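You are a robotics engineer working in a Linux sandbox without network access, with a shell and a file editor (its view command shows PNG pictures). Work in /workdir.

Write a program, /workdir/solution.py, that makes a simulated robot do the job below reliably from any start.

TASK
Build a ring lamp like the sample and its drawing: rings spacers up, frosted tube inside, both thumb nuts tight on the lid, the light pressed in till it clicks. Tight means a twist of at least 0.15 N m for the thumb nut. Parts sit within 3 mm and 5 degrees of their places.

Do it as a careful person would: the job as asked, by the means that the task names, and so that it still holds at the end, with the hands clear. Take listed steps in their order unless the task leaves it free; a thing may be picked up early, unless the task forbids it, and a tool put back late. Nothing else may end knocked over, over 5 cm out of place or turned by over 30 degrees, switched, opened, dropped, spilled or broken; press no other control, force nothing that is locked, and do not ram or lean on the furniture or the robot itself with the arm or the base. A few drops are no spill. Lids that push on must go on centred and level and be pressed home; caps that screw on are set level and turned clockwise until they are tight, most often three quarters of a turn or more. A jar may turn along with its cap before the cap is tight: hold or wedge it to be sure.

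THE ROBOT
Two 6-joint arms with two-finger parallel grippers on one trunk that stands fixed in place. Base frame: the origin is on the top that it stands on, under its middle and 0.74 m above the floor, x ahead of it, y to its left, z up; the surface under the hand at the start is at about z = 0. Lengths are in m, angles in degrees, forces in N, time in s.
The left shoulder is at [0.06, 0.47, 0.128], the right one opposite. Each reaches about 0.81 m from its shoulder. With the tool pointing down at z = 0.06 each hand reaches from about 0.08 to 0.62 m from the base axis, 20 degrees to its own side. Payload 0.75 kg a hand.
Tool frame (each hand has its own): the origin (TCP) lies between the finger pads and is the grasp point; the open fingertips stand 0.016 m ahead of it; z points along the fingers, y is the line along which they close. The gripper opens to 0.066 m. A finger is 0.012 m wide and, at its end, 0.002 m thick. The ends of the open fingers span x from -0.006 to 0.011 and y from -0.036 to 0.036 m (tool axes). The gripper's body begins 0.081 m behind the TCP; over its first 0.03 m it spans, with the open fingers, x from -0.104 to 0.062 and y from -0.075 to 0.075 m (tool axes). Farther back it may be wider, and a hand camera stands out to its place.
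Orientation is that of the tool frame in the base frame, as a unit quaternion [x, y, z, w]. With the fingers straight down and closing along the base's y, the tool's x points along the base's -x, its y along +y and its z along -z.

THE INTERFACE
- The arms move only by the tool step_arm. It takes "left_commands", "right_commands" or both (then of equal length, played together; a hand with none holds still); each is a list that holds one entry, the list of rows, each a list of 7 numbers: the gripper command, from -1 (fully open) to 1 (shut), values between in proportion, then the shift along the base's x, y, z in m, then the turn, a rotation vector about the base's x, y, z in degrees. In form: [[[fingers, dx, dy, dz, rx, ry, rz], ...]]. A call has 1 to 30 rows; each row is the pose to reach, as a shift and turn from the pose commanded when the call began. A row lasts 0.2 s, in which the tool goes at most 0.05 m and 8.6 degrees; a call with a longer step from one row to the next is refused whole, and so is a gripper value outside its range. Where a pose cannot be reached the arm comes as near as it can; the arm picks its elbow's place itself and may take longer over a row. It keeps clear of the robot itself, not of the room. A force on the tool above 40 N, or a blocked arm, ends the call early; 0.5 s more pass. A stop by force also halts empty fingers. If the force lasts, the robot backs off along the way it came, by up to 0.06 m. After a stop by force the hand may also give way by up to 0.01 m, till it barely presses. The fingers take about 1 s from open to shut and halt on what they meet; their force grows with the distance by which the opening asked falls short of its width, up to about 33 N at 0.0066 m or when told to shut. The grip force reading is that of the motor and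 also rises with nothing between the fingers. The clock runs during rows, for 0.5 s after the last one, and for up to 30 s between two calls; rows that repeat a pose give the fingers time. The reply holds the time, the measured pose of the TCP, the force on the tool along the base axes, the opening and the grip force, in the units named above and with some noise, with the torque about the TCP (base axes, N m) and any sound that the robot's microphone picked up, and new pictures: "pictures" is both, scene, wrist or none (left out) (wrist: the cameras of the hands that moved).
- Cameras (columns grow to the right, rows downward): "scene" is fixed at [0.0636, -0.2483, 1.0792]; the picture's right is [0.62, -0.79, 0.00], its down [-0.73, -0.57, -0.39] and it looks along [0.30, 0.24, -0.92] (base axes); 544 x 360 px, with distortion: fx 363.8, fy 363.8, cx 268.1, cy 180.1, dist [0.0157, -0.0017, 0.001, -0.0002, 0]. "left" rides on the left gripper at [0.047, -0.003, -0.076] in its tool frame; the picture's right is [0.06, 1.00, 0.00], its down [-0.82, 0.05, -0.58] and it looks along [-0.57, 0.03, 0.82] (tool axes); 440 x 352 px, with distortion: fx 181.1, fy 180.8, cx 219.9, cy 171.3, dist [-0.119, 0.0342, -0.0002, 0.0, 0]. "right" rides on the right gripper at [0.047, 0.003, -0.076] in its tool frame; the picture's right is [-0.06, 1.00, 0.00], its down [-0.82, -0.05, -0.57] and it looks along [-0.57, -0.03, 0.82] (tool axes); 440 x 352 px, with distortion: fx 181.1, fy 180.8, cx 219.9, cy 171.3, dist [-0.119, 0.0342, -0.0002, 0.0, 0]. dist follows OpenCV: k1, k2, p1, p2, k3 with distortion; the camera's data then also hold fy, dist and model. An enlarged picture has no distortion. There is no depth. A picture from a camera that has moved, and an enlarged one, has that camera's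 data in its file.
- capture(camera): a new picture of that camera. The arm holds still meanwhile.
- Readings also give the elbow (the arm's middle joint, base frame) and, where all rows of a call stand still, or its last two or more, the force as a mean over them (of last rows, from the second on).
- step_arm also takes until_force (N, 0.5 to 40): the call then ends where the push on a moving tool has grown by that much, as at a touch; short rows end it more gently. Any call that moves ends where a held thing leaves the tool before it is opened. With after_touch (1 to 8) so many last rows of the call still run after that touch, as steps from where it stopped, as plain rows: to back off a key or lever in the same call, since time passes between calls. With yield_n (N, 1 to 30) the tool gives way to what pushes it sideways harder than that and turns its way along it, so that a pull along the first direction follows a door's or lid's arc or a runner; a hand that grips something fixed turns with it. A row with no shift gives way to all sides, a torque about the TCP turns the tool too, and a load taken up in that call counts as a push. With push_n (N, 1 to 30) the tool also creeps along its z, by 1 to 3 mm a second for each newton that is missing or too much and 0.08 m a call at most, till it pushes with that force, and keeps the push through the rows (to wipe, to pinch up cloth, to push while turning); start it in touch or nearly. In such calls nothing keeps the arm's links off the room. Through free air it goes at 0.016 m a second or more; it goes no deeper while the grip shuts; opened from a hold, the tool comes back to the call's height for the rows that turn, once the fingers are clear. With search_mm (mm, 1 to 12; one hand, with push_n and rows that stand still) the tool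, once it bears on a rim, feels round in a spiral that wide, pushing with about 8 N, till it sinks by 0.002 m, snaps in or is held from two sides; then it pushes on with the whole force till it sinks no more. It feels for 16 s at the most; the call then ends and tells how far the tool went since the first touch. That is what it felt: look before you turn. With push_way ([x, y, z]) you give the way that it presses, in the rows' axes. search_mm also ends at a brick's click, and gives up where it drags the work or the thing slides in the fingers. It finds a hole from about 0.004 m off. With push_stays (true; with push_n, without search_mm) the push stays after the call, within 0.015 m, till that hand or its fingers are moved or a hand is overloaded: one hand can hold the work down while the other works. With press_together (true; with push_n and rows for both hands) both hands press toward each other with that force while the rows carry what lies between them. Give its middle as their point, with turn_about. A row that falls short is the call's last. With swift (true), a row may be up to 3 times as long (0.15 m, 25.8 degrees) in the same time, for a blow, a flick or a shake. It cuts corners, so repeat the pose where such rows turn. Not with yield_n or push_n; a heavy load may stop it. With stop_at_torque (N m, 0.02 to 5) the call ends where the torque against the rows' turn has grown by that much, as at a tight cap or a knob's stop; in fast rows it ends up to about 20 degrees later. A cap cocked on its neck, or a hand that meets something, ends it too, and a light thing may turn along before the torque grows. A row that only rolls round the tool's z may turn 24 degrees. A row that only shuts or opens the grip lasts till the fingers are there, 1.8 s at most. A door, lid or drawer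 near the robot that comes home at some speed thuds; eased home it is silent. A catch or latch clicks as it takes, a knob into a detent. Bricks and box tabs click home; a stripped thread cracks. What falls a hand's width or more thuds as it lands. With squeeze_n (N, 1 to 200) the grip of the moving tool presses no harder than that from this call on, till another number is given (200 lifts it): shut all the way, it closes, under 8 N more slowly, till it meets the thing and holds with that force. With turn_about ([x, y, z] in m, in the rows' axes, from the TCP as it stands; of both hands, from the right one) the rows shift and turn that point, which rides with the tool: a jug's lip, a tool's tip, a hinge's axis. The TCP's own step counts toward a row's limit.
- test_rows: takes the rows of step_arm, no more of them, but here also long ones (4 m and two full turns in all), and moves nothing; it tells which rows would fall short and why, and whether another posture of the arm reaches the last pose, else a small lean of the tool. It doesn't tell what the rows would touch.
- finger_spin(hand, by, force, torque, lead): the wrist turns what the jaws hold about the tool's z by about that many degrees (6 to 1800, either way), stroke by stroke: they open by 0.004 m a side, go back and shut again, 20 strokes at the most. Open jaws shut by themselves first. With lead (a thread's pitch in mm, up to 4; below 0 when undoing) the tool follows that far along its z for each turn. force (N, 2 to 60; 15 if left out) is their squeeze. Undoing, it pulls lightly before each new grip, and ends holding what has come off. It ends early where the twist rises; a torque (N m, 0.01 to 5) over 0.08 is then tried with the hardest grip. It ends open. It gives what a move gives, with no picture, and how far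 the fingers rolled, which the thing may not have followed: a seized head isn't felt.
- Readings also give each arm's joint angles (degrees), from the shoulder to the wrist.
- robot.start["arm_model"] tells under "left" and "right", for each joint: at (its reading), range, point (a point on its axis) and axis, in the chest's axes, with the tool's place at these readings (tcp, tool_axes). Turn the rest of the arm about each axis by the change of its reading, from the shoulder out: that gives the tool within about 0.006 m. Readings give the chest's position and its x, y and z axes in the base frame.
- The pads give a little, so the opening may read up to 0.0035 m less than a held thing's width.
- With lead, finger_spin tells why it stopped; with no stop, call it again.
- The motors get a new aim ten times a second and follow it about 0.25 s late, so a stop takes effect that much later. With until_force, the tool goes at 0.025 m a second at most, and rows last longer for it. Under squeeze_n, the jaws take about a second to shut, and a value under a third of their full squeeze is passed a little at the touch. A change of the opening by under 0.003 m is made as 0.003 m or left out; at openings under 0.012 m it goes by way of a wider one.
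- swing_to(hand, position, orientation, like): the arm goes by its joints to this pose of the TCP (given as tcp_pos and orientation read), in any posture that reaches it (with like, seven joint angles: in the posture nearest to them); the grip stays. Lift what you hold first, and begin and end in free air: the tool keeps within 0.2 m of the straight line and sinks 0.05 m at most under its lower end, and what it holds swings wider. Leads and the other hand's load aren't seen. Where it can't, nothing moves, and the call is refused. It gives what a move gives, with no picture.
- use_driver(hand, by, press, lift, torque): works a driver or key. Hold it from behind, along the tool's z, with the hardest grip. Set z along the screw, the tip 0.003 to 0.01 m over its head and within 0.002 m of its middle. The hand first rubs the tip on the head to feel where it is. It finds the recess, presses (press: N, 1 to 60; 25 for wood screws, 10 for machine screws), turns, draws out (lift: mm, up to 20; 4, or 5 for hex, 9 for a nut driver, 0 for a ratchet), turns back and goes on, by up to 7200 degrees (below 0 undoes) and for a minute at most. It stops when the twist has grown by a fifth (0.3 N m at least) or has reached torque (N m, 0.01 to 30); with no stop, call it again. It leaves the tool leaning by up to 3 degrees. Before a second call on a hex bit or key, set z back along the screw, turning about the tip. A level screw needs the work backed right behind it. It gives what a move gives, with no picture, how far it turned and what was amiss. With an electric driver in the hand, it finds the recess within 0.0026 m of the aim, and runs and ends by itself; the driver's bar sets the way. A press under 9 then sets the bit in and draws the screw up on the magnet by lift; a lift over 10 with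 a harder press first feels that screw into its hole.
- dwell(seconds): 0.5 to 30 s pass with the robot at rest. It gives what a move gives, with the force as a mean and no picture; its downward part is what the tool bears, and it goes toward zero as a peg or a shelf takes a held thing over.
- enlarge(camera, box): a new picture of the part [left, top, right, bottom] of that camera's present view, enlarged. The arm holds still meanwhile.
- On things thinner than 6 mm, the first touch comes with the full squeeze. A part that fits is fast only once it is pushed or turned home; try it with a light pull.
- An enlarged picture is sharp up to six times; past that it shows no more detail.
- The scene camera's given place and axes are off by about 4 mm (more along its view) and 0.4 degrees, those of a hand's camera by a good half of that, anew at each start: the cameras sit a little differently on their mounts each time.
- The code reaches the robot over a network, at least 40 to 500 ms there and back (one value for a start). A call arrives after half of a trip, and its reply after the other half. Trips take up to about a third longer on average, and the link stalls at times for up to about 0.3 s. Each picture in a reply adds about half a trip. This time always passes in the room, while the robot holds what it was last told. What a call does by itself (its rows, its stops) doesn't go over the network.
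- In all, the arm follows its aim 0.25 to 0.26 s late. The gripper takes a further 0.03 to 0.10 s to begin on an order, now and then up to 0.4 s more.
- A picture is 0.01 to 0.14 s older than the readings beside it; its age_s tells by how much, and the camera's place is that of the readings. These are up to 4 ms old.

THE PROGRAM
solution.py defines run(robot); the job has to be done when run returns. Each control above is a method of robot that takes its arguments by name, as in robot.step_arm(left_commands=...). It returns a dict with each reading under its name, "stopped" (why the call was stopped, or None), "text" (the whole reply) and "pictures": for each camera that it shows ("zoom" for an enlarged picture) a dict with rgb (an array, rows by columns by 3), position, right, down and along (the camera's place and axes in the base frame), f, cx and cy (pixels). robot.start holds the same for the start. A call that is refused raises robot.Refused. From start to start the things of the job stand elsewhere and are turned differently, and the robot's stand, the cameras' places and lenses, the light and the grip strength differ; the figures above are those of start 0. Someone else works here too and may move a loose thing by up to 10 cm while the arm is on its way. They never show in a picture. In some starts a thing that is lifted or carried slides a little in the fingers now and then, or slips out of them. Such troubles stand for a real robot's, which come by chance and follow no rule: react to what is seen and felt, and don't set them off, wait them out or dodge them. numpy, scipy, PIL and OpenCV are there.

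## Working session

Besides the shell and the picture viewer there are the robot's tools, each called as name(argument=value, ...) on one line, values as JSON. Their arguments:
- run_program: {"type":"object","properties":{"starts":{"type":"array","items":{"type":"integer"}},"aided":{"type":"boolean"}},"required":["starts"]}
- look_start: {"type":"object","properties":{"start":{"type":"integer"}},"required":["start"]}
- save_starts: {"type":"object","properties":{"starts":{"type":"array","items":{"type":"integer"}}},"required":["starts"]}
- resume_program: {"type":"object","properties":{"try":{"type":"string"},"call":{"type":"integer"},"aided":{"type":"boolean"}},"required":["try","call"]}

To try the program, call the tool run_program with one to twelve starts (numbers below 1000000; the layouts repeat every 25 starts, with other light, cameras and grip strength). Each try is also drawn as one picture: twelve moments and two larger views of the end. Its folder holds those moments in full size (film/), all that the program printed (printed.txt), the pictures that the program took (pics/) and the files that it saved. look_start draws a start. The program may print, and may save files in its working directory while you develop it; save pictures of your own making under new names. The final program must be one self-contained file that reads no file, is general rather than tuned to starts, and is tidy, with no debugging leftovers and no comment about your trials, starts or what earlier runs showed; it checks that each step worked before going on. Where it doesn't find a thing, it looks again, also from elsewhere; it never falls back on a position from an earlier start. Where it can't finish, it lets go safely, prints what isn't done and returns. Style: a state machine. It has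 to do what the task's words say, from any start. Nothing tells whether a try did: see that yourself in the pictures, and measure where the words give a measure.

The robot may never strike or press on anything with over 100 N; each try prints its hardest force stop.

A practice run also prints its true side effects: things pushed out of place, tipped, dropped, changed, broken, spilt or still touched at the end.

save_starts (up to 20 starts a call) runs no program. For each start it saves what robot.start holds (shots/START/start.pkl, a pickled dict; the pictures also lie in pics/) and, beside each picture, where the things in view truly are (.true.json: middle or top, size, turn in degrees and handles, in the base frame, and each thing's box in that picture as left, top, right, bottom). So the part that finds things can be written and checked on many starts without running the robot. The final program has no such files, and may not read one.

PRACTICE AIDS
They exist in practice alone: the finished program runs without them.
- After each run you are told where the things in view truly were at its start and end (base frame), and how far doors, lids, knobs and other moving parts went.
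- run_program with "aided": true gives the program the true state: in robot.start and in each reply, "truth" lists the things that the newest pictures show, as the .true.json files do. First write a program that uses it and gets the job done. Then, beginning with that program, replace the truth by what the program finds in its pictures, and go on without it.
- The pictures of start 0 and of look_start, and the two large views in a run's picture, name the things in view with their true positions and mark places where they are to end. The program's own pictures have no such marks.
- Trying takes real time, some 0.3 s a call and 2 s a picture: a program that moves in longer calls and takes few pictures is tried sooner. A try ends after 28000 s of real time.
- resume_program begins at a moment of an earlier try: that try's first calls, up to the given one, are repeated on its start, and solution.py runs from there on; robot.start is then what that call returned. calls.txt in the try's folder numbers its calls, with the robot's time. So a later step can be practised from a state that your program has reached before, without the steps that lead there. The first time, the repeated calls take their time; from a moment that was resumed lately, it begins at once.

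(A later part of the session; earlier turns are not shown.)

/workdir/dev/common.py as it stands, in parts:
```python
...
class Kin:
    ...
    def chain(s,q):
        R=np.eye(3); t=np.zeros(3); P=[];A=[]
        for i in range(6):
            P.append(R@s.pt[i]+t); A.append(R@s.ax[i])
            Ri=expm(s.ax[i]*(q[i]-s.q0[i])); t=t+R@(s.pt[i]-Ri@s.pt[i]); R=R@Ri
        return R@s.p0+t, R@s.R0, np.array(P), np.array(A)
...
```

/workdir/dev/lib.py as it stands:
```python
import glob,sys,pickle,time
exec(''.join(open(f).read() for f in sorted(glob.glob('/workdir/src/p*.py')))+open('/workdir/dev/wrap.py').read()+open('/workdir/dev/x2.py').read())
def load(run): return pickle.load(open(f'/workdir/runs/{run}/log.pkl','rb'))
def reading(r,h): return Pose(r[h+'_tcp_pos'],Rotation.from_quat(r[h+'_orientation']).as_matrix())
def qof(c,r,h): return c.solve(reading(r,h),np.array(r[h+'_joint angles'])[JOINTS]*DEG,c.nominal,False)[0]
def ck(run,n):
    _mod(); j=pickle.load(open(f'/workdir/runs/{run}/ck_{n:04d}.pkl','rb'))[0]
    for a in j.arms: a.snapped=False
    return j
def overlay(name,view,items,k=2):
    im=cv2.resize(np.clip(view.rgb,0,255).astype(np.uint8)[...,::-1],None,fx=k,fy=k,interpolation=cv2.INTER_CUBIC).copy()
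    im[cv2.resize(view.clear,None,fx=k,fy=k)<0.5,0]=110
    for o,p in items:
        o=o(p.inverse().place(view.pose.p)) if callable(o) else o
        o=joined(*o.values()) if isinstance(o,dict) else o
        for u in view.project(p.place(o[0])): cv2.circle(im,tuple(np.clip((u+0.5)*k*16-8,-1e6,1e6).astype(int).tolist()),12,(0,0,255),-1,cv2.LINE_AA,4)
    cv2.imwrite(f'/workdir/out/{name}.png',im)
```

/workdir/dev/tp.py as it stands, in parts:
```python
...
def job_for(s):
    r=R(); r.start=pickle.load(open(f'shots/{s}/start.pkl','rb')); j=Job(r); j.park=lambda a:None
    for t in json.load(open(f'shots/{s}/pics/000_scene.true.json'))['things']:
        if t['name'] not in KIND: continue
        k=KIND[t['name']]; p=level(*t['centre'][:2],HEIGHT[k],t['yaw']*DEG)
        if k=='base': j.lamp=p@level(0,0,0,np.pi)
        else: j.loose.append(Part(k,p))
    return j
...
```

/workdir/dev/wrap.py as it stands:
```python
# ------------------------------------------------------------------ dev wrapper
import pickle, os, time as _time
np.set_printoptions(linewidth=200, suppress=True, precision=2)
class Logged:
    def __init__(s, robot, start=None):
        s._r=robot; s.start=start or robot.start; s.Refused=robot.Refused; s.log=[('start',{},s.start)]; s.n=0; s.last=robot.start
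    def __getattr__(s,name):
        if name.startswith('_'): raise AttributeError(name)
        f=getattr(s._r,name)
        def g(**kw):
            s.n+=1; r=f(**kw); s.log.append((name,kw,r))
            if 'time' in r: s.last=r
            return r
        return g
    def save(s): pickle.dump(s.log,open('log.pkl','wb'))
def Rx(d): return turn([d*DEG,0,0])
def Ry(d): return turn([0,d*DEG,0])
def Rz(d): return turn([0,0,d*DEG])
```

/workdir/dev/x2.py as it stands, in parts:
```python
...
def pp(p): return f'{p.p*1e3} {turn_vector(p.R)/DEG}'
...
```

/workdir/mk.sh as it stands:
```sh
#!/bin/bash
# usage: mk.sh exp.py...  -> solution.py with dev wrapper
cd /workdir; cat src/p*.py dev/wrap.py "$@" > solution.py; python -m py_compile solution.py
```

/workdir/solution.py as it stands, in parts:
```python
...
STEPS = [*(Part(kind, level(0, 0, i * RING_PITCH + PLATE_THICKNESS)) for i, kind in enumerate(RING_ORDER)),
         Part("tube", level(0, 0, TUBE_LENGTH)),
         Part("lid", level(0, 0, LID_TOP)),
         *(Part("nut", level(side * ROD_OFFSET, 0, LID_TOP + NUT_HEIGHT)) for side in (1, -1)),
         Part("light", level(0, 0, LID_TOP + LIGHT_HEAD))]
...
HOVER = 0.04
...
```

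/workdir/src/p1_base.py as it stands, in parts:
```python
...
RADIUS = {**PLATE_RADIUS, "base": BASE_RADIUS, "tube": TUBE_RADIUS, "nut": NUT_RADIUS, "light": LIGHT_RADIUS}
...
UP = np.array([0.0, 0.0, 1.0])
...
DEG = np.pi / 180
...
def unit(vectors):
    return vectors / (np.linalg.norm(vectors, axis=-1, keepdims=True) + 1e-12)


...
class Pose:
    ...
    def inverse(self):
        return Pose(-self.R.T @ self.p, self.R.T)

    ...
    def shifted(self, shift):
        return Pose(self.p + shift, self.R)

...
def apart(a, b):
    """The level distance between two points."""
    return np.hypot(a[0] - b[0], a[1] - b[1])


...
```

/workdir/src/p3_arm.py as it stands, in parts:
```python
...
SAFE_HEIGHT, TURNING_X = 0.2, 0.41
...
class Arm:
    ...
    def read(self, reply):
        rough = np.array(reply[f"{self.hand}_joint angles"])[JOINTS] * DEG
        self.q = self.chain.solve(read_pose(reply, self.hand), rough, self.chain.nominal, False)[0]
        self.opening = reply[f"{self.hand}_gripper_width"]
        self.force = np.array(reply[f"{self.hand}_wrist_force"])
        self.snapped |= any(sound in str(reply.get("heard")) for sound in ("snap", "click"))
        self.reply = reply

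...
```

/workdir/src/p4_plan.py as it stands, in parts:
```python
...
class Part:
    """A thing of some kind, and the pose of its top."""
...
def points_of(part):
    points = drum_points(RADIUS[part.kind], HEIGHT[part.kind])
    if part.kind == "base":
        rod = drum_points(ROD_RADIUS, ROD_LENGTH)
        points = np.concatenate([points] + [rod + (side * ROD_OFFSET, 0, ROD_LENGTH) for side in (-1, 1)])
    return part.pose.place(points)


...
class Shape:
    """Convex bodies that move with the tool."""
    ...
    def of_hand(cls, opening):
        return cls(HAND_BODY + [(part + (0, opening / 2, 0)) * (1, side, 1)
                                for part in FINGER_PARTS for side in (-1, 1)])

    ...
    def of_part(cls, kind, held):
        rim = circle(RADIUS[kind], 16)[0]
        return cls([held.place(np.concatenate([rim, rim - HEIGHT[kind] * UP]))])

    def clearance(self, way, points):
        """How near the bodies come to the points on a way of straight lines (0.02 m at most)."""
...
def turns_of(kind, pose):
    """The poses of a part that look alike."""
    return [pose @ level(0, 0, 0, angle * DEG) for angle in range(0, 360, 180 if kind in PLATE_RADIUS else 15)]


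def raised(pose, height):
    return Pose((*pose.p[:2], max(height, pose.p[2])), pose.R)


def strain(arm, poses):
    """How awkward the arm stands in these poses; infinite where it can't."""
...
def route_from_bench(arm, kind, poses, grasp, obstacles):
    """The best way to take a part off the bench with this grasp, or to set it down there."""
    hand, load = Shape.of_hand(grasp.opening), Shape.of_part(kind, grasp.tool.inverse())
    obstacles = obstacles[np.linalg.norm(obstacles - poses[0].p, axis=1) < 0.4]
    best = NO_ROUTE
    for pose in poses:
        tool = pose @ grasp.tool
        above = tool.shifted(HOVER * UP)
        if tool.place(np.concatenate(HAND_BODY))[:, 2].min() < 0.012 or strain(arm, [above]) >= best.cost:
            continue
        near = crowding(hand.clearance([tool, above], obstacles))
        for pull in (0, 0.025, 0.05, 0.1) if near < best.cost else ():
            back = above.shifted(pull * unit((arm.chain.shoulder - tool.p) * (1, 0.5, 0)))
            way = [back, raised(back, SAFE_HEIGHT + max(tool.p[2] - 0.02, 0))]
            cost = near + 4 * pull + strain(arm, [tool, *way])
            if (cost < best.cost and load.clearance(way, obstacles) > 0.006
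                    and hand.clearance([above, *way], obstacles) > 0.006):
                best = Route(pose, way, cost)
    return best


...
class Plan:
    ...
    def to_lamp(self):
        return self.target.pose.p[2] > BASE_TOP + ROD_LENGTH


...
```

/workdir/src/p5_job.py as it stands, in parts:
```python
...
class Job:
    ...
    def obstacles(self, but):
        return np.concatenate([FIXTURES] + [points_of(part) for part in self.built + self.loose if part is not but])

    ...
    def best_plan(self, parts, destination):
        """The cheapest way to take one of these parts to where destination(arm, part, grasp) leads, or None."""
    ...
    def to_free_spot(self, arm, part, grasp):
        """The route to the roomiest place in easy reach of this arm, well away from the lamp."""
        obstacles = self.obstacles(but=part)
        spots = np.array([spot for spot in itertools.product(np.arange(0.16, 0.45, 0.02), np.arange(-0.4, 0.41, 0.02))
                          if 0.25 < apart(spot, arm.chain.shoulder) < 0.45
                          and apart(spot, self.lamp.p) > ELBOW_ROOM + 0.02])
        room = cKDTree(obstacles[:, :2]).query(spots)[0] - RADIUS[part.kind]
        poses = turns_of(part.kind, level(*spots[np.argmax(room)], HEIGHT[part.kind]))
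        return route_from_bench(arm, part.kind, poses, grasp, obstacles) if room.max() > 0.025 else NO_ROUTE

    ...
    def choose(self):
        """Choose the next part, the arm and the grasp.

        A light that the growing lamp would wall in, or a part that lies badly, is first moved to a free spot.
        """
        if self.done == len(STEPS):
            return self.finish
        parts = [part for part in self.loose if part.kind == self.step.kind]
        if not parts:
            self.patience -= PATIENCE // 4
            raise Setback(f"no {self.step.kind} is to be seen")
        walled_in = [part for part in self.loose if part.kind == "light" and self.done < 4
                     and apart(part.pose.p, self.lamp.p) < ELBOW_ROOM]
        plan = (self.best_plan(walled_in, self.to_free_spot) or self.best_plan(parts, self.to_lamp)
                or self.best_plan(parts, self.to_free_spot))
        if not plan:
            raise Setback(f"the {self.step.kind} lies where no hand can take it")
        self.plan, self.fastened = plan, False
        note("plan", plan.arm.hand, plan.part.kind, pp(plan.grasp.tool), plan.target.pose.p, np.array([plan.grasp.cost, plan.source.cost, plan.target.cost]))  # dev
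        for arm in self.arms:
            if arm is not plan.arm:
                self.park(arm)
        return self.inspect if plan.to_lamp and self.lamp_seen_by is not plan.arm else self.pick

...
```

```bash
cd /workdir; ls shots | tr '\n' ' '; (timeout 560 python dev/tp.py 0 0 1 2 3 4 5 6 7 8 9 10 11 12 > out/tpa.txt 2>&1 &  timeout 560 python dev/tp.py 0 13 14 15 16 17 18 19 20 21 22 23 24 > out/tpb.txt 2>&1; wait); cat out/tpa.txt out/tpb.txt | cut -c1-420
```

```text
0 1 10 11 12 13 14 15 16 17 18 19 2 20 21 22 23 24 3 4 5 6 7 8 9 0 27 [351.   8.] llig> 0/15 0.4 0.0 | lsma 0/0 0.0 0.1 | lmed 0/0 0.0 0.1 | llar 0/0 0.2 0.1 | rwid 0/0 0.0 0.1 | lwid 0/0 0.2 0.0 | rlar -3/10 0.3 0.1 | rmed 0/0 0.0 0.3 | rsma -3/-10 0.0 0.1 | rtub 0/30 0.1 0.5 | llid 0/0 0.0 0.3 | lnut 0/0 0.1 0.4 | rnut 0/5 0.0 0.4 | llig 0/10 0.0 0.6
1 31 [322.   8.] llig> 0/-5 0.2 0.0 | lsma 0/0 0.0 0.0 | lmed 0/0 0.0 0.0 | llar 0/0 0.2 0.0 | rwid 0/0 0.0 0.0 | lwid 0/0 0.3 0.0 | rlar 0/0 0.5 0.0 | rmed -45/0 0.1 0.1 | rsma 0/0 0.0 0.1 | rtub 0/30 0.1 0.5 | llid 0/0 0.1 0.2 | lnut 0/0 0.2 0.2 | rnut 0/5 0.3 0.4 | llig 0/5 0.0 0.6
2 30 [355.  26.] llig> 0/10 0.5 0.0 | lsma 0/0 0.0 0.0 | lmed 0/0 0.0 0.2 | rlar -3/-10 0.0 0.2 | lwid 0/0 0.1 0.0 | rwid -3/-10 0.2 0.1 | llar -15/0 0.2 0.0 | rmed -3/-10 0.0 0.3 | rsma -3/-10 0.0 0.4 | rtub 0/30 0.0 0.6 | llid 0/0 0.0 0.2 | lnut 0/0 0.0 0.2 | rnut 0/5 0.1 0.8 | llig 0/5 0.0 0.6
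3 32 [358.  23.] llig> -0/-30 0.3 0.2 | lsma 0/0 0.0 0.0 | lmed 0/0 0.0 0.0 | llar 0/0 0.0 0.0 | lwid 0/0 0.2 0.0 | rwid -3/-10 0.2 0.1 | rlar -3/-10 0.0 0.2 | rmed -3/-10 0.0 0.3 | lsma 0/0 0.3 0.0 | rtub 0/30 0.1 0.6 | llid 0/0 0.0 0.2 | lnut 0/0 0.0 0.3 | rnut 0/5 0.0 0.7 | llig 0/5 0.0 0.8
4 36 [359.   9.] llig> -0/-25 0.3 0.0 | lsma 0/0 0.0 0.2 | lmed 0/0 0.0 0.2 | llar 0/0 0.0 0.1 | lwid 0/0 0.1 0.1 | rwid 0/0 0.0 0.2 | rlar -15/0 0.2 0.3 | rmed -3/-10 0.0 0.1 | rsma -3/-10 0.1 0.1 | rtub 0/30 0.1 0.5 | llid 0/0 0.1 0.5 | lnut 0/0 0.0 0.5 | rnut 0/10 0.3 0.5 | llig 0/10 0.0 0.7
5 31 [345.  33.] rlig> 0/5 0.8 0.0 | lsma 0/0 0.0 0.1 | lmed 0/0 0.0 0.0 | llar 0/0 0.0 0.0 | lwid 0/0 0.1 0.0 | rwid -3/10 0.0 0.2 | rlar -3/-10 0.0 0.2 | rmed -3/-10 0.0 0.3 | lsma -3/-10 0.1 0.2 | rtub 0/30 0.0 0.6 | llid 0/0 0.1 0.2 | lnut 0/0 0.0 0.2 | rnut 0/20 0.3 0.6 | rlig 0/15 0.0 1.0
6 34 [351.  23.] llig> 0/10 2.1 0.0 | lsma 0/0 0.0 0.0 | lmed 0/0 0.0 0.0 | llar 15/0 0.0 0.1 | lwid 0/0 0.0 0.1 | rwid -3/-10 0.0 0.1 | rlar -3/10 0.2 0.2 | rmed -3/-10 0.2 0.1 | rsma -3/-10 0.0 0.2 | rtub 0/30 0.1 0.6 | llid 0/0 0.1 0.2 | lnut 0/0 0.0 0.2 | rnut 0/5 0.0 0.7 | llig 0/5 0.0 0.6
7 35 [360.   2.] rlig> 0/15 0.7 0.0 | lsma 3/-10 0.0 0.0 | rmed 0/0 0.0 0.2 | llar 0/0 0.0 0.2 | rwid 0/0 0.0 0.1 | lwid 0/0 0.0 0.3 | rlar -3/-10 0.0 0.0 | lmed 3/-10 0.0 0.0 | rsma 0/0 0.0 0.3 | rtub 0/30 0.1 0.5 | llid 4/-10 0.1 0.3 | lnut 0/5 0.0 0.4 | rnut 0/-10 0.5 0.4 | rlig 0/10 0.0 1.0
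8 50 [368.  35.] rlig> -0/-20 0.6 0.1 | lsma 0/0 0.0 0.0 | lmed 0/0 0.0 0.0 | llar 0/0 0.0 0.0 | lwid 0/0 0.1 0.0 | rwid -3/-10 0.0 0.6 | rlar -3/10 0.2 0.9 | rmed -6/-20 0.0 0.2 | lsma 0/0 1.0 0.0 | rtub 0/35 0.1 0.6 | llid 0/0 0.1 0.2 | lnut 0/0 0.0 0.3 | rnut 0/10 0.1 0.8 | rlig 0/20 0.0 0.9
9 31 [351.   9.] llig> 0/10 0.6 0.0 | lsma 0/0 0.0 0.1 | lmed 0/0 0.0 0.0 | llar 0/0 0.1 0.0 | rwid 0/0 0.1 0.3 | lwid -15/0 0.3 0.1 | rlar 0/0 0.4 0.4 | rmed -3/-10 0.0 0.0 | rsma -3/-10 0.0 0.0 | rtub 0/30 0.0 0.5 | llid 0/0 0.1 0.3 | lnut 0/0 0.0 0.3 | rnut 0/20 0.4 0.5 | llig 0/10 0.0 0.6
10 31 [362.  35.] rlig> 0/-5 0.2 0.0 | lsma 0/0 0.0 0.0 | lmed 0/0 0.0 0.1 | llar 0/0 0.0 0.0 | lwid 0/0 0.1 0.0 | rwid -3/10 0.0 0.5 | rlar -3/10 0.2 0.7 | rmed -3/-10 0.0 0.7 | lsma 0/0 0.2 0.1 | rtub 0/35 0.1 0.5 | llid 0/0 0.1 0.2 | lnut 0/0 0.0 0.2 | lnut 0/20 0.2 0.6 | rlig 0/20 0.0 0.8
11 32 [364.  21.] llig> -0/-20 0.6 0.0 | lsma 0/0 0.0 0.1 | lmed 0/0 0.0 0.0 | llar 0/0 0.0 0.0 | lwid 0/0 0.2 0.0 | rwid -3/-10 0.0 0.1 | rlar -3/10 0.2 0.3 | rmed -3/-10 0.0 0.2 | rsma -3/-10 0.1 0.3 | rtub 0/30 0.0 0.6 | llid 0/0 0.1 0.2 | lnut 0/0 0.0 0.3 | rnut 0/10 0.5 0.6 | llig 0/10 0.0 0.6
12 37 [356.   5.] rlig> 0/10 0.7 0.0 | lsma 3/-10 0.0 0.0 | rmed 0/0 0.0 0.2 | llar 0/0 0.1 0.2 | rwid 0/0 0.0 0.1 | lwid 0/0 0.1 0.3 | rlar 0/0 0.3 0.2 | lmed 0/0 0.0 0.2 | rsma 0/0 0.0 0.3 | rtub 0/30 0.1 0.5 | llid 4/10 0.0 0.4 | lnut 0/5 0.0 0.4 | rnut 0/5 0.0 0.4 | rlig 0/10 0.0 1.0
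13 38 [356.  27.] llig> 0/-15 0.3 0.0 | lsma 0/0 0.0 0.0 | lmed 0/0 0.0 0.2 | llar 0/0 0.2 0.0 | lwid 0/0 0.1 0.0 | rwid -3/-10 0.0 0.2 | rlar -18/10 0.2 0.6 | rmed 12/-10 0.0 0.3 | rsma -3/-10 0.0 0.5 | rtub 0/30 0.1 0.6 | llid 0/0 0.0 0.2 | lnut 0/0 0.0 0.3 | rnut 0/20 0.6 0.5 | llig 0/5 0.0 0.6
14 33 [349.  24.] rlig> 0/15 0.8 0.0 | lsma 0/0 0.0 0.0 | lmed 0/0 0.0 0.0 | llar 0/0 0.0 0.0 | lwid 0/0 0.1 0.0 | rwid -3/10 0.0 0.2 | rlar -3/-10 0.0 0.1 | rmed -3/10 0.0 0.3 | lsma 3/-10 0.1 0.0 | rtub 0/30 0.0 0.6 | llid 0/0 0.1 0.2 | lnut 0/10 0.4 0.4 | rnut 0/20 0.6 0.5 | rlig 0/15 0.0 0.8
15 31 [335.  30.] llig> 0/15 1.8 0.0 | lsma 0/0 0.0 0.2 | lmed 0/0 0.0 0.0 | llar 0/0 0.0 0.0 | lwid 0/0 0.3 0.0 | rwid -3/-10 0.0 0.1 | rlar -3/10 0.1 0.2 | rmed -3/-10 0.0 0.1 | rsma -3/-10 0.0 0.2 | rtub 0/30 0.0 0.6 | llid 0/0 0.1 0.2 | lnut 0/10 0.5 0.4 | lnut 0/20 0.2 0.6 | llig 0/5 0.0 0.4
16 40 [326.  19.] llig> 0/-5 0.2 0.0 | lsma 0/0 0.0 0.0 | lmed 0/0 0.0 0.0 | llar 0/0 0.3 0.2 | rwid 0/0 0.1 0.1 | XXXwidest[538. 169.] | rlar -18/10 0.3 0.1 | rmed 0/0 0.0 0.3 | rsma 0/0 0.0 0.3 | rtub 0/30 0.2 0.5 | llid 0/0 0.1 0.2 | lnut 0/0 0.1 0.2 | lnut 0/10 0.1 0.7 | llig 0/5 0.0 0.5
17 30 [329.  21.] rlig> 0/0 0.1 0.0 | lsma 0/0 0.0 0.1 | lmed 0/0 0.0 0.0 | rlar 0/0 0.4 0.2 | rwid 0/0 0.0 0.1 | lwid 0/0 0.1 0.0 | llar 45/0 0.0 0.1 | rmed 0/0 0.0 0.3 | rsma -3/-10 0.1 0.1 | rtub 0/30 0.1 0.5 | llid 0/0 0.1 0.2 | lnut 0/0 0.1 0.2 | rnut 0/20 0.8 0.5 | rlig 0/10 0.0 1.0
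18 32 [358.   2.] llig> 0/15 0.6 0.0 | lsma 0/0 0.0 0.2 | lmed 0/0 0.0 0.1 | llar 0/0 0.0 0.1 | lwid 0/0 0.1 0.1 | rwid 0/0 0.0 0.3 | rlar -3/10 0.2 0.2 | rmed -3/-10 0.0 0.0 | rsma -3/-10 0.0 0.0 | rtub 0/30 0.0 0.5 | llid 0/0 0.1 0.5 | lnut 0/0 0.1 0.5 | rnut 0/15 0.8 0.5 | llig 0/10 0.0 0.8
19 32 [345.  21.] rlig> 0/20 0.7 0.0 | lsma 0/0 0.0 0.0 | lmed 0/0 0.0 0.0 | llar 0/0 0.0 0.0 | lwid 0/0 0.0 0.1 | rwid -3/-10 0.0 0.0 | rlar -3/-10 0.0 0.0 | rmed -3/-10 0.2 0.1 | rsma -3/-10 0.0 0.1 | rtub 0/30 0.1 0.6 | llid 0/0 0.0 0.2 | lnut 0/0 0.0 0.2 | rnut 0/5 0.3 0.7 | rlig 0/15 0.0 0.7
20 28 [328.  31.] rlig> 0/5 0.8 0.0 | lsma 0/0 0.0 0.2 | lmed 0/0 0.0 0.0 | llar 0/0 0.1 0.0 | lwid 0/0 0.2 0.0 | rwid 0/0 0.0 0.3 | rlar -3/10 0.2 0.2 | rmed -3/-10 0.0 0.1 | lsma 0/0 0.2 0.0 | rtub 0/30 0.1 0.6 | llid 0/0 0.0 0.1 | lnut 0/0 0.0 0.2 | lnut 0/15 0.6 0.6 | rlig 0/15 0.0 0.7
21 36 [343.  30.] rlig> 0/-5 0.7 0.0 | lsma 0/0 0.0 0.0 | lmed 0/0 0.0 0.0 | llar 0/0 0.0 0.0 | lwid 0/0 0.1 0.0 | rwid -3/-10 0.0 0.1 | rlar -3/-10 0.0 0.1 | rmed -3/-10 0.1 0.2 | rsma -3/-10 0.1 0.2 | rtub 0/30 0.0 0.6 | llid 0/0 0.0 0.2 | lnut 0/0 0.3 0.2 | rnut 0/10 0.5 0.6 | rlig 0/15 0.0 0.9
22 24 [325.   2.] llig> 0/-5 0.2 0.0 | lsma 0/0 0.0 0.0 | lmed 0/0 0.0 0.0 | llar 0/0 0.0 0.0 | rwid 0/0 0.0 0.0 | lwid 0/0 0.1 0.1 | rlar 0/0 0.3 0.0 | rmed 0/0 0.0 0.2 | rsma 0/0 0.0 0.1 | rtub 0/30 0.1 0.5 | llid 0/0 0.0 0.2 | lnut 0/0 0.1 0.2 | rnut 0/-10 0.0 0.3 | llig 0/5 0.0 0.8
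23 28 [320.  11.] rlig> 0/-10 0.3 0.0 | lsma 0/0 0.0 0.0 | lmed 0/0 0.0 0.0 | rlar 0/0 0.0 0.1 | rwid 0/0 0.1 0.0 | lwid 0/0 0.1 0.1 | llar 0/0 0.1 0.0 | rmed 0/0 0.0 0.2 | rsma 0/0 0.0 0.1 | rtub 0/30 0.0 0.5 | llid 0/0 0.0 0.2 | lnut 0/0 0.0 0.2 | rnut 0/10 0.4 0.4 | rlig 0/10 0.0 0.6
24 36 [364.   4.] llig> 0/15 0.8 0.0 | lsma 3/-10 0.0 0.0 | lmed 0/0 0.0 0.2 | llar 0/0 0.2 0.2 | rwid 0/0 0.0 0.3 | lwid 0/0 0.1 0.2 | rlar -3/10 0.2 0.1 | rmed -3/-10 0.2 0.0 | rsma -3/-10 0.0 0.1 | rtub 0/30 0.1 0.6 | llid 4/-10 0.1 0.3 | lnut 0/5 0.0 0.4 | rnut 0/15 0.8 0.5 | llig 0/10 0.0 0.9
```

```bash
cd /workdir; cat > dev/tp2.py <<'E'
import sys; sys.argv=['x']; exec(open('/workdir/dev/tp.py').read())
j=job_for(16); j.done=4
for i in range(4):
    c=[p for p in j.loose if p.kind==STEPS[i].kind]; 
    j.loose.remove(min(c,key=lambda p:p.pose.p[0]))
for p in j.loose: print(p.kind,p.pose.p,p.pose.yaw/DEG)
part=[p for p in j.loose if p.kind=='widest'][0]; ob=j.obstacles(part); arm=j.arms[0]
ob=ob[np.linalg.norm(ob-part.pose.p,axis=1)<0.4]
res=[]
for g in GRASPS['widest']:
  hand,load=Shape.of_hand(g.opening),Shape.of_part('widest',g.tool.inverse())
  for pose in turns_of('widest',part.pose):
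    tool=pose@g.tool; above=tool.shifted(HOVER*UP)
    if tool.p[0]>0.52: continue
    s=strain(arm,[above,tool])
    if s==np.inf: continue
    c=hand.clearance([tool,above],ob)
    if c<0: continue
    o=[]
    for pull in (0.025,0.05,0.1):
        back = above.shifted(pull * unit((arm.chain.shoulder - tool.p) * (1, 0.5, 0))); way=[back, raised(back, SAFE_HEIGHT + max(tool.p[2] - 0.02, 0))]
        o.append((round(load.clearance(way,ob)*1e3),round(hand.clearance([above,*way],ob)*1e3),round(strain(arm,way),1)))
    print(tool.p,round(g.cost,1),round(s,1),round(c*1e3),o)
E
python dev/tp2.py | cut -c1-200 | head -50; python dev/crop.py 2>&1 | head -1; cat dev/crop.py; ls shots/16/pics
```

```text
tube [ 0.51 -0.36  0.11] -81.0
lid [0.27 0.51 0.01] 12.0
small [ 0.23 -0.13  0.01] -55.0
large [ 0.49 -0.13  0.01] -81.0
widest [0.54 0.17 0.01] 19.0
medium [ 0.4  -0.3   0.01] -77.0
nut [0.21 0.06 0.02] -105.0
nut [ 0.2  -0.02  0.02] -111.0
light [0.43 0.04 0.04] -103.0
[0.51 0.13 0.02] 3.0 0.0 2 [(-4, 7, np.float64(0.0)), (-4, 7, np.float64(0.0)), (20, 7, np.float64(0.0))]
[0.51 0.13 0.02] 3.0 0.2 0 [(-4, 7, np.float64(0.3)), (-4, 7, np.float64(0.2)), (20, 7, np.float64(0.2))]
[0.51 0.2  0.02] 3.5 0.2 0 [(-4, 5, np.float64(0.2)), (-4, 5, np.float64(0.2)), (20, 5, np.float64(0.2))]
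[0.52 0.21 0.02] 3.8 0.2 4 [(-4, 8, np.float64(0.2)), (-4, 8, np.float64(0.2)), (20, 8, np.float64(0.2))]
[0.52 0.21 0.02] 3.8 0.2 1 [(-4, 9, np.float64(0.1)), (-4, 9, np.float64(0.2)), (20, 9, np.float64(0.2))]
[0.5  0.14 0.02] 4.5 0.0 3 [(-4, 7, np.float64(0.0)), (-4, 7, np.float64(0.0)), (20, 7, np.float64(0.0))]
[0.5  0.14 0.02] 4.5 0.3 2 [(-4, 7, inf), (-4, 7, inf), (20, 7, inf)]
[0.51 0.13 0.02] 4.8 0.1 9 [(-4, 11, np.float64(0.1)), (-4, 11, np.float64(0.1)), (20, 11, np.float64(0.2))]
[0.51 0.13 0.02] 4.8 0.3 7 [(-4, 10, np.float64(0.3)), (-4, 10, np.float64(0.3)), (20, 10, np.float64(0.3))]
[0.5  0.19 0.02] 5.0 0.3 0 [(-4, 3, np.float64(0.2)), (-4, 3, np.float64(0.3)), (20, 3, np.float64(0.3))]
[0.51 0.2  0.02] 5.2 0.2 4 [(-4, 7, np.float64(0.2)), (-4, 7, np.float64(0.2)), (20, 7, np.float64(0.2))]
[0.51 0.2  0.02] 5.2 0.3 6 [(-4, 8, np.float64(0.3)), (-4, 8, np.float64(0.3)), (20, 8, np.float64(0.3))]
[0.52 0.21 0.02] 5.5 0.3 8 [(-4, 10, np.float64(0.3)), (-4, 10, np.float64(0.3)), (20, 10, np.float64(0.3))]
[0.52 0.21 0.02] 5.5 0.3 11 [(-4, 11, np.float64(0.3)), (-4, 11, np.float64(0.3)), (20, 11, np.float64(0.3))]
Traceback (most recent call last):
# crop.py out scale half files... : crop round the red overlay dots
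import sys,cv2,numpy as np
out,k,h=sys.argv[1],float(sys.argv[2]),int(sys.argv[3]); T=[]
for f in sys.argv[4:]:
    im=cv2.imread(f); m=(im[...,2]>190)&(im[...,1]<70)&(im[...,0]<70)
    y,x=(np.argwhere(m).mean(0) if m.any() else np.array(im.shape[:2])/2).astype(int)
    c=cv2.getRectSubPix(im,(2*h,2*h),(float(x),float(y))); c=cv2.resize(c,None,fx=k,fy=k,interpolation=cv2.INTER_CUBIC)
    cv2.putText(c,f.split('/')[-1][:-4],(3,12),0,0.4,(255,255,255),1); T.append(c)
n=min(4,len(T)); T+= [0*T[0]]*(-len(T)%n)
cv2.imwrite(out,np.vstack([np.hstack(T[i:i+n]) for i in range(0,len(T),n)]))
000_left.json
000_left.png
000_left.true.json
000_right.json
000_right.png
000_right.true.json
000_scene.json
000_scene.png
000_scene.true.json
```

View /workdir/shots/16/pics/000_scene.png

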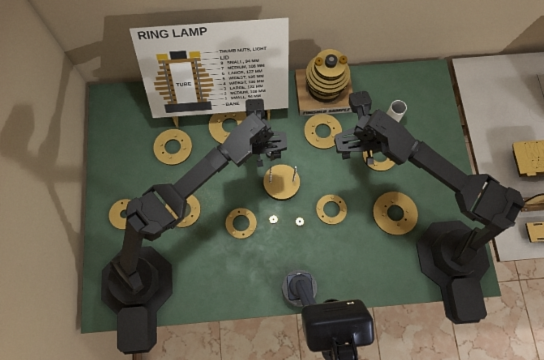

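```bash
cd /workdir; cat > dev/tp2.py <<'E'
import sys; sys.argv=['x']; exec(open('/workdir/dev/tp.py').read())
j=job_for(16)
for i in range(4):
    j.done=i
    while 1:
        j.choose(); P=j.plan; j.loose.remove(P.part)
        if P.to_lamp: break
        j.loose.append(Part(P.part.kind,P.target.pose))
j.done=4
for p in j.loose: print(p.kind,p.pose.p,p.pose.yaw/DEG)
part=[p for p in j.loose if p.kind=='widest'][0]; ob=j.obstacles(part); arm=j.arms[0]
for g in GRASPS['widest']:
    s=route_from_bench(arm,'widest',turns_of('widest',part.pose),g,ob)
    if s.way: print(pp(g.tool),round(s.cost,1),j.to_lamp(arm,part,g).cost,j.to_free_spot(arm,part,g).cost)
E
python dev/tp2.py | cut -c1-200 | head -50
```

```text
tube [ 0.51 -0.36  0.11] -81.0
lid [0.27 0.51 0.01] 12.0
small [ 0.23 -0.13  0.01] -55.0
large [ 0.49 -0.13  0.01] -81.0
widest [0.54 0.17 0.01] 19.0
medium [ 0.4  -0.3   0.01] -77.0
nut [0.21 0.06 0.02] -105.0
nut [ 0.2  -0.02  0.02] -111.0
light [0.38 0.24 0.04] -120.00000000000001
```

```bash
cd /workdir; python - <<'E'
p='src/p5_job.py'; s=open(p).read()
s=s.replace('''        """The route to the roomiest place in easy reach of this arm, well away from the lamp."""
        obstacles = self.obstacles(but=part)
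''','''        """The route to the roomiest place in easy reach of this arm, clear of the lamp and of far parts' ways out."""
        obstacles = self.obstacles(but=part)
        lanes = [points_of(other) - (0.1, 0, 0) for other in self.loose if other.pose.p[0] > 0.48]
''')
s=s.replace("room = cKDTree(obstacles[:, :2]).query(spots)[0] - RADIUS[part.kind]","room = cKDTree(np.concatenate([obstacles, *lanes])[:, :2]).query(spots)[0] - RADIUS[part.kind]")
s=s.replace('''        A light that the growing lamp would wall in, or a part that lies badly, is first moved to a free spot.
''','''        A light that the growing lamp would wall in, a part that lies badly or one that is in the way
        is first moved to a free spot.
''')
s=s.replace('''        plan = (self.best_plan(walled_in, self.to_free_spot) or self.best_plan(parts, self.to_lamp)
                or self.best_plan(parts, self.to_free_spot))
''','''        neighbours = [other for other in self.loose if apart(other.pose.p, parts[0].pose.p) < 0.2]
        plan = (self.best_plan(walled_in, self.to_free_spot) or self.best_plan(parts, self.to_lamp)
                or self.best_plan(parts, self.to_free_spot) or self.best_plan(neighbours, self.to_free_spot))
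''')
open(p,'w').write(s)
p='src/p4_plan.py'; s=open(p).read()
s=s.replace("for pull in (0, 0.025, 0.05, 0.1) if","for pull in (0, 0.025, 0.05, 0.075, 0.1) if")
open(p,'w').write(s)
E
(timeout 560 python dev/tp.py 0 16 1 2 3 4 5 6 7 8 9 10 11 12 > out/tpa.txt 2>&1 &  timeout 560 python dev/tp.py 0 13 14 15 0 17 18 19 20 21 22 23 24 > out/tpb.txt 2>&1; wait); cat out/tpa.txt out/tpb.txt | cut -c1-60; grep XXX out/tp?.txt; grep '^16' out/tpa.txt; ./mk.sh dev/x2.py
```

```text
16 29 [326.  19.] llig> 0/-5 0.2 0.0 | lsma 0/0 0.0 0.0 | lm
1 25 [322.   8.] llig> 0/-5 0.2 0.0 | lsma 0/0 0.0 0.0 | lme
2 32 [355.  26.] llig> 0/10 0.5 0.0 | lsma 0/0 0.0 0.0 | lme
3 35 [358.  23.] llig> -0/-30 0.3 0.2 | lsma 0/0 0.0 0.0 | l
4 40 [359.   9.] llig> -0/-25 0.3 0.0 | lsma 0/0 0.0 0.2 | l
5 32 [345.  33.] rlig> 0/5 0.7 0.0 | lsma 0/0 0.0 0.1 | lmed
6 35 [351.  23.] llig> 0/10 1.5 0.0 | lsma 0/0 0.0 0.0 | lme
7 39 [360.   2.] rlig> 0/15 0.7 0.0 | lsma 3/-10 0.0 0.0 | r
8 53 [368.  35.] rlig> -0/-20 0.6 0.0 | lsma 0/0 0.0 0.0 | l
9 31 [351.   9.] llig> 0/5 0.6 0.0 | lsma 0/0 0.0 0.1 | lmed
10 33 [362.  35.] rlig> 0/0 0.3 0.0 | lsma 0/0 0.0 0.0 | lme
11 34 [364.  21.] llig> -0/-20 0.6 0.0 | lsma 0/0 0.0 0.1 | 
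12 39 [356.   5.] rlig> 0/10 0.5 0.0 | lsma 3/-10 0.0 0.0 | 
13 30 [356.  27.] llig> 0/-15 0.3 0.0 | lsma 0/0 0.0 0.0 | l
14 26 [349.  24.] rlig> 0/15 0.8 0.0 | lsma 0/0 0.0 0.0 | lm
15 32 [335.  30.] llig> 0/15 1.8 0.0 | lsma 0/0 0.0 0.2 | lm
0 31 [351.   8.] llig> 0/10 0.8 0.0 | lsma 0/0 0.0 0.1 | lme
17 33 [329.  21.] rlig> 0/0 0.1 0.0 | lsma 0/0 0.0 0.1 | lme
18 33 [358.   2.] llig> 0/15 0.6 0.0 | lsma 0/0 0.0 0.2 | lm
19 33 [345.  21.] rlig> 0/20 0.7 0.0 | lsma 0/0 0.0 0.0 | lm
20 30 [328.  31.] rlig> 0/5 0.7 0.0 | lsma 0/0 0.0 0.2 | lme
21 40 [343.  30.] rlig> 0/-5 0.6 0.0 | lsma 0/0 0.0 0.0 | lm
22 27 [325.   2.] llig> 0/-5 0.2 0.0 | lsma 0/0 0.0 0.0 | lm
23 32 [320.  11.] rlig> 0/-10 0.3 0.0 | lsma 0/0 0.0 0.0 | l
24 38 [364.   4.] llig> 0/15 0.8 0.0 | lsma 3/-10 0.0 0.0 | 
out/tp1.txt:8 26 lsma 0/0 0.0 0.0 | lmed 0/0 0.0 0.0 | llar 0/0 0.0 0.0 | lwid 0/0 0.1 0.0 | rwid -3/-10 0.0 0.6 | rlar -3/10 0.2 0.9 | rmed -6/-20 0.0 0.2 | lsma 0/0 1.0 0.0 | rtub 0/30 0.1 0.9 | llid 0/0 0.1 0.2 | lnut -0/0 0.0 0.2 | rnut -0/-15 0.0 0.3 | XXXlight
out/tp1.txt:16 42 lsma 0/0 0.0 0.0 | lmed 0/0 0.0 0.0 | llar 0/0 0.3 0.2 | rwid 0/0 0.1 0.1 | lwid 53/30 1.5 1.1 | rlar -18/10 0.3 0.1 | rmed 0/0 0.0 0.3 | rsma 0/0 0.0 0.3 | rtub 0/20 0.1 0.9 | llid 0/0 0.1 0.2 | lnut -0/0 0.1 0.2 | rnut -0/-15 0.2 0.3 | XXXlight
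out/tp1.txt:2 24 lsma 0/0 0.0 0.0 | lmed 0/0 0.0 0.2 | rlar -3/-10 0.0 0.2 | lwid 0/0 0.1 0.0 | rwid -3/-10 0.2 0.1 | llar -15/0 0.2 0.0 | rmed -3/-10 0.0 0.3 | rsma -3/-10 0.0 0.4 | rtub 0/25 0.0 1.0 | llid 0/0 0.0 0.2 | lnut -0/0 0.0 0.2 | rnut -0/-10 0.0 0.3 | XXXlight
out/tp1.txt:0 29 lsma 0/0 0.0 0.1 | lmed 0/0 0.0 0.1 | llar 0/0 0.2 0.1 | rwid 0/0 0.0 0.1 | lwid 0/0 0.2 0.0 | rlar -3/10 0.3 0.1 | rmed 0/0 0.0 0.3 | rsma -3/-10 0.0 0.1 | rtub 0/20 0.0 1.0 | llid 0/0 0.0 0.3 | lnut -0/-5 0.0 0.2 | rnut -0/-5 0.2 0.3 | XXXlight
out/tp1.txt:3 22 lsma 0/0 0.0 0.0 | lmed 0/0 0.0 0.0 | llar 0/0 0.0 0.0 | lwid 0/0 0.2 0.0 | rwid -3/-10 0.2 0.1 | rlar -3/-10 0.0 0.2 | rmed -3/-10 0.0 0.3 | lsma 0/0 0.3 0.0 | rtub 0/25 0.0 0.9 | llid 0/0 0.0 0.2 | lnut -0/0 0.0 0.2 | rnut -0/-10 0.0 0.3 | XXXlight
out/tp1.txt:4 28 lsma 0/0 0.0 0.2 | lmed 0/0 0.0 0.2 | llar 0/0 0.0 0.1 | lwid 0/0 0.1 0.1 | rwid 0/0 0.0 0.2 | rlar -15/0 0.2 0.3 | rmed -3/-10 0.0 0.1 | rsma -3/-10 0.1 0.1 | rtub 0/25 0.0 0.8 | llid 0/0 0.1 0.5 | lnut -0/-5 0.0 0.3 | rnut -0/-15 0.2 0.3 | XXXlight
out/tp1.txt:6 27 lsma 0/0 0.0 0.0 | lmed 0/0 0.0 0.0 | llar 15/0 0.0 0.1 | lwid 0/0 0.0 0.1 | rwid -3/-10 0.0 0.1 | rlar -3/10 0.2 0.2 | rmed -3/-10 0.2 0.1 | rsma -3/-10 0.0 0.2 | rtub 0/25 0.0 0.9 | llid 0/0 0.1 0.2 | lnut -0/0 0.0 0.2 | rnut -0/-10 0.0 0.3 | XXXlight
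out/tp1.txt:7 24 lsma 3/-10 0.0 0.0 | rmed 0/0 0.0 0.2 | llar 0/0 0.0 0.2 | rwid 0/0 0.0 0.1 | lwid 0/0 0.0 0.3 | rlar -3/-10 0.0 0.0 | lmed 3/-10 0.0 0.0 | rsma 0/0 0.0 0.3 | rtub 0/20 0.0 1.0 | llid 4/-10 0.1 0.3 | lnut -0/-5 0.0 0.3 | lnut -0/-20 0.0 0.4 | XXXlight
out/tp1.txt:9 27 lsma 0/0 0.0 0.1 | lmed 0/0 0.0 0.0 | llar 0/0 0.1 0.0 | lwid 0/0 0.3 0.0 | rwid 0/0 0.1 0.3 | rlar 0/0 0.4 0.4 | rmed -3/-10 0.0 0.0 | rsma -3/-10 0.0 0.0 | rtub 0/20 0.0 1.0 | llid 0/0 0.1 0.3 | lnut -0/0 0.0 0.2 | rnut 0/25 0.1 0.6 | XXXlight
out/tp2.txt:11 25 lsma 0/0 0.0 0.1 | lmed 0/0 0.0 0.0 | llar 0/0 0.0 0.0 | lwid 0/0 0.2 0.0 | rwid -3/-10 0.0 0.1 | rlar -3/10 0.2 0.3 | rmed -3/-10 0.0 0.2 | rsma -3/-10 0.1 0.3 | rtub 0/25 0.0 0.9 | llid 0/0 0.1 0.2 | lnut -0/0 0.0 0.2 | rnut 0/15 0.2 0.6 | XXXlight
out/tp2.txt:13 29 lsma 0/0 0.0 0.0 | lmed 0/0 0.0 0.2 | llar 0/0 0.2 0.0 | lwid 0/0 0.1 0.0 | rwid -3/-10 0.0 0.2 | rlar -18/10 0.2 0.6 | rmed 12/-10 0.0 0.3 | rsma -3/-10 0.0 0.5 | rtub 0/25 0.0 0.9 | llid 0/0 0.0 0.2 | lnut -0/0 0.0 0.2 | lnut 0/25 0.1 0.6 | XXXlight
out/tp2.txt:14 32 lsma 0/0 0.0 0.0 | lmed 0/0 0.0 0.0 | llar 0/0 0.0 0.0 | lwid 0/0 0.1 0.0 | rwid -3/10 0.0 0.2 | rlar -3/-10 0.0 0.1 | rmed -3/10 0.0 0.3 | lsma 3/-10 0.1 0.0 | rtub 0/25 0.0 0.8 | llid 0/0 0.1 0.2 | lnut -0/-15 0.2 0.3 | rnut 0/25 0.1 0.6 | XXXlight
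out/tp2.txt:18 33 lsma 0/0 0.0 0.2 | lmed 0/0 0.0 0.1 | llar 0/0 0.0 0.1 | lwid 0/0 0.1 0.1 | rwid 0/0 0.0 0.3 | rlar -3/10 0.2 0.2 | rmed -3/-10 0.0 0.0 | rsma -3/-10 0.0 0.0 | rtub 0/20 0.0 1.0 | llid 0/0 0.1 0.5 | lnut 0/5 0.1 0.4 | lnut 0/20 0.2 0.7 | XXXlight
out/tp2.txt:19 23 lsma 0/0 0.0 0.0 | lmed 0/0 0.0 0.0 | llar 0/0 0.0 0.0 | lwid 0/0 0.0 0.1 | rwid -3/-10 0.0 0.0 | rlar -3/-10 0.0 0.0 | rmed -3/-10 0.2 0.1 | rsma -3/-10 0.0 0.1 | rtub 0/25 0.1 0.8 | llid 0/0 0.0 0.2 | lnut -0/0 0.0 0.2 | rnut -0/-10 0.1 0.3 | XXXlight
out/tp2.txt:24 30 lsma 3/-10 0.0 0.0 | lmed 0/0 0.0 0.2 | llar 0/0 0.2 0.2 | rwid 0/0 0.0 0.3 | lwid 0/0 0.1 0.2 | rlar -3/10 0.2 0.1 | rmed -3/-10 0.2 0.0 | rsma -3/-10 0.0 0.1 | rtub 0/20 0.0 1.1 | llid 4/-10 0.1 0.3 | lnut -0/-5 0.0 0.3 | lnut -0/-25 0.2 0.4 | XXXlight
16 29 [326.  19.] llig> 0/-5 0.2 0.0 | lsma 0/0 0.0 0.0 | lmed 0/0 0.0 0.0 | llar 0/0 0.3 0.2 | rwid 0/0 0.1 0.1 | lwid 53/30 1.4 1.1 | rlar -18/10 0.3 0.1 | rmed 0/0 0.0 0.3 | rsma 0/0 0.0 0.3 | rtub 0/30 0.2 0.5 | llid 0/0 0.1 0.2 | lnut 0/0 0.1 0.2 | lnut 0/10 0.1 0.7 | llig 0/5 0.0 0.5
```

```bash
cd /workdir; rm -f out/tp1.txt out/tp2.txt; grep -c XXX out/tpa.txt out/tpb.txt; ./mk.sh dev/x2.py; grep -n "^RESUME" solution.py; ls runs | tail -3
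```

```text
out/tpa.txt:0
out/tpb.txt:0
1728:RESUME=None
036_start6
036_start7
036_start9
```

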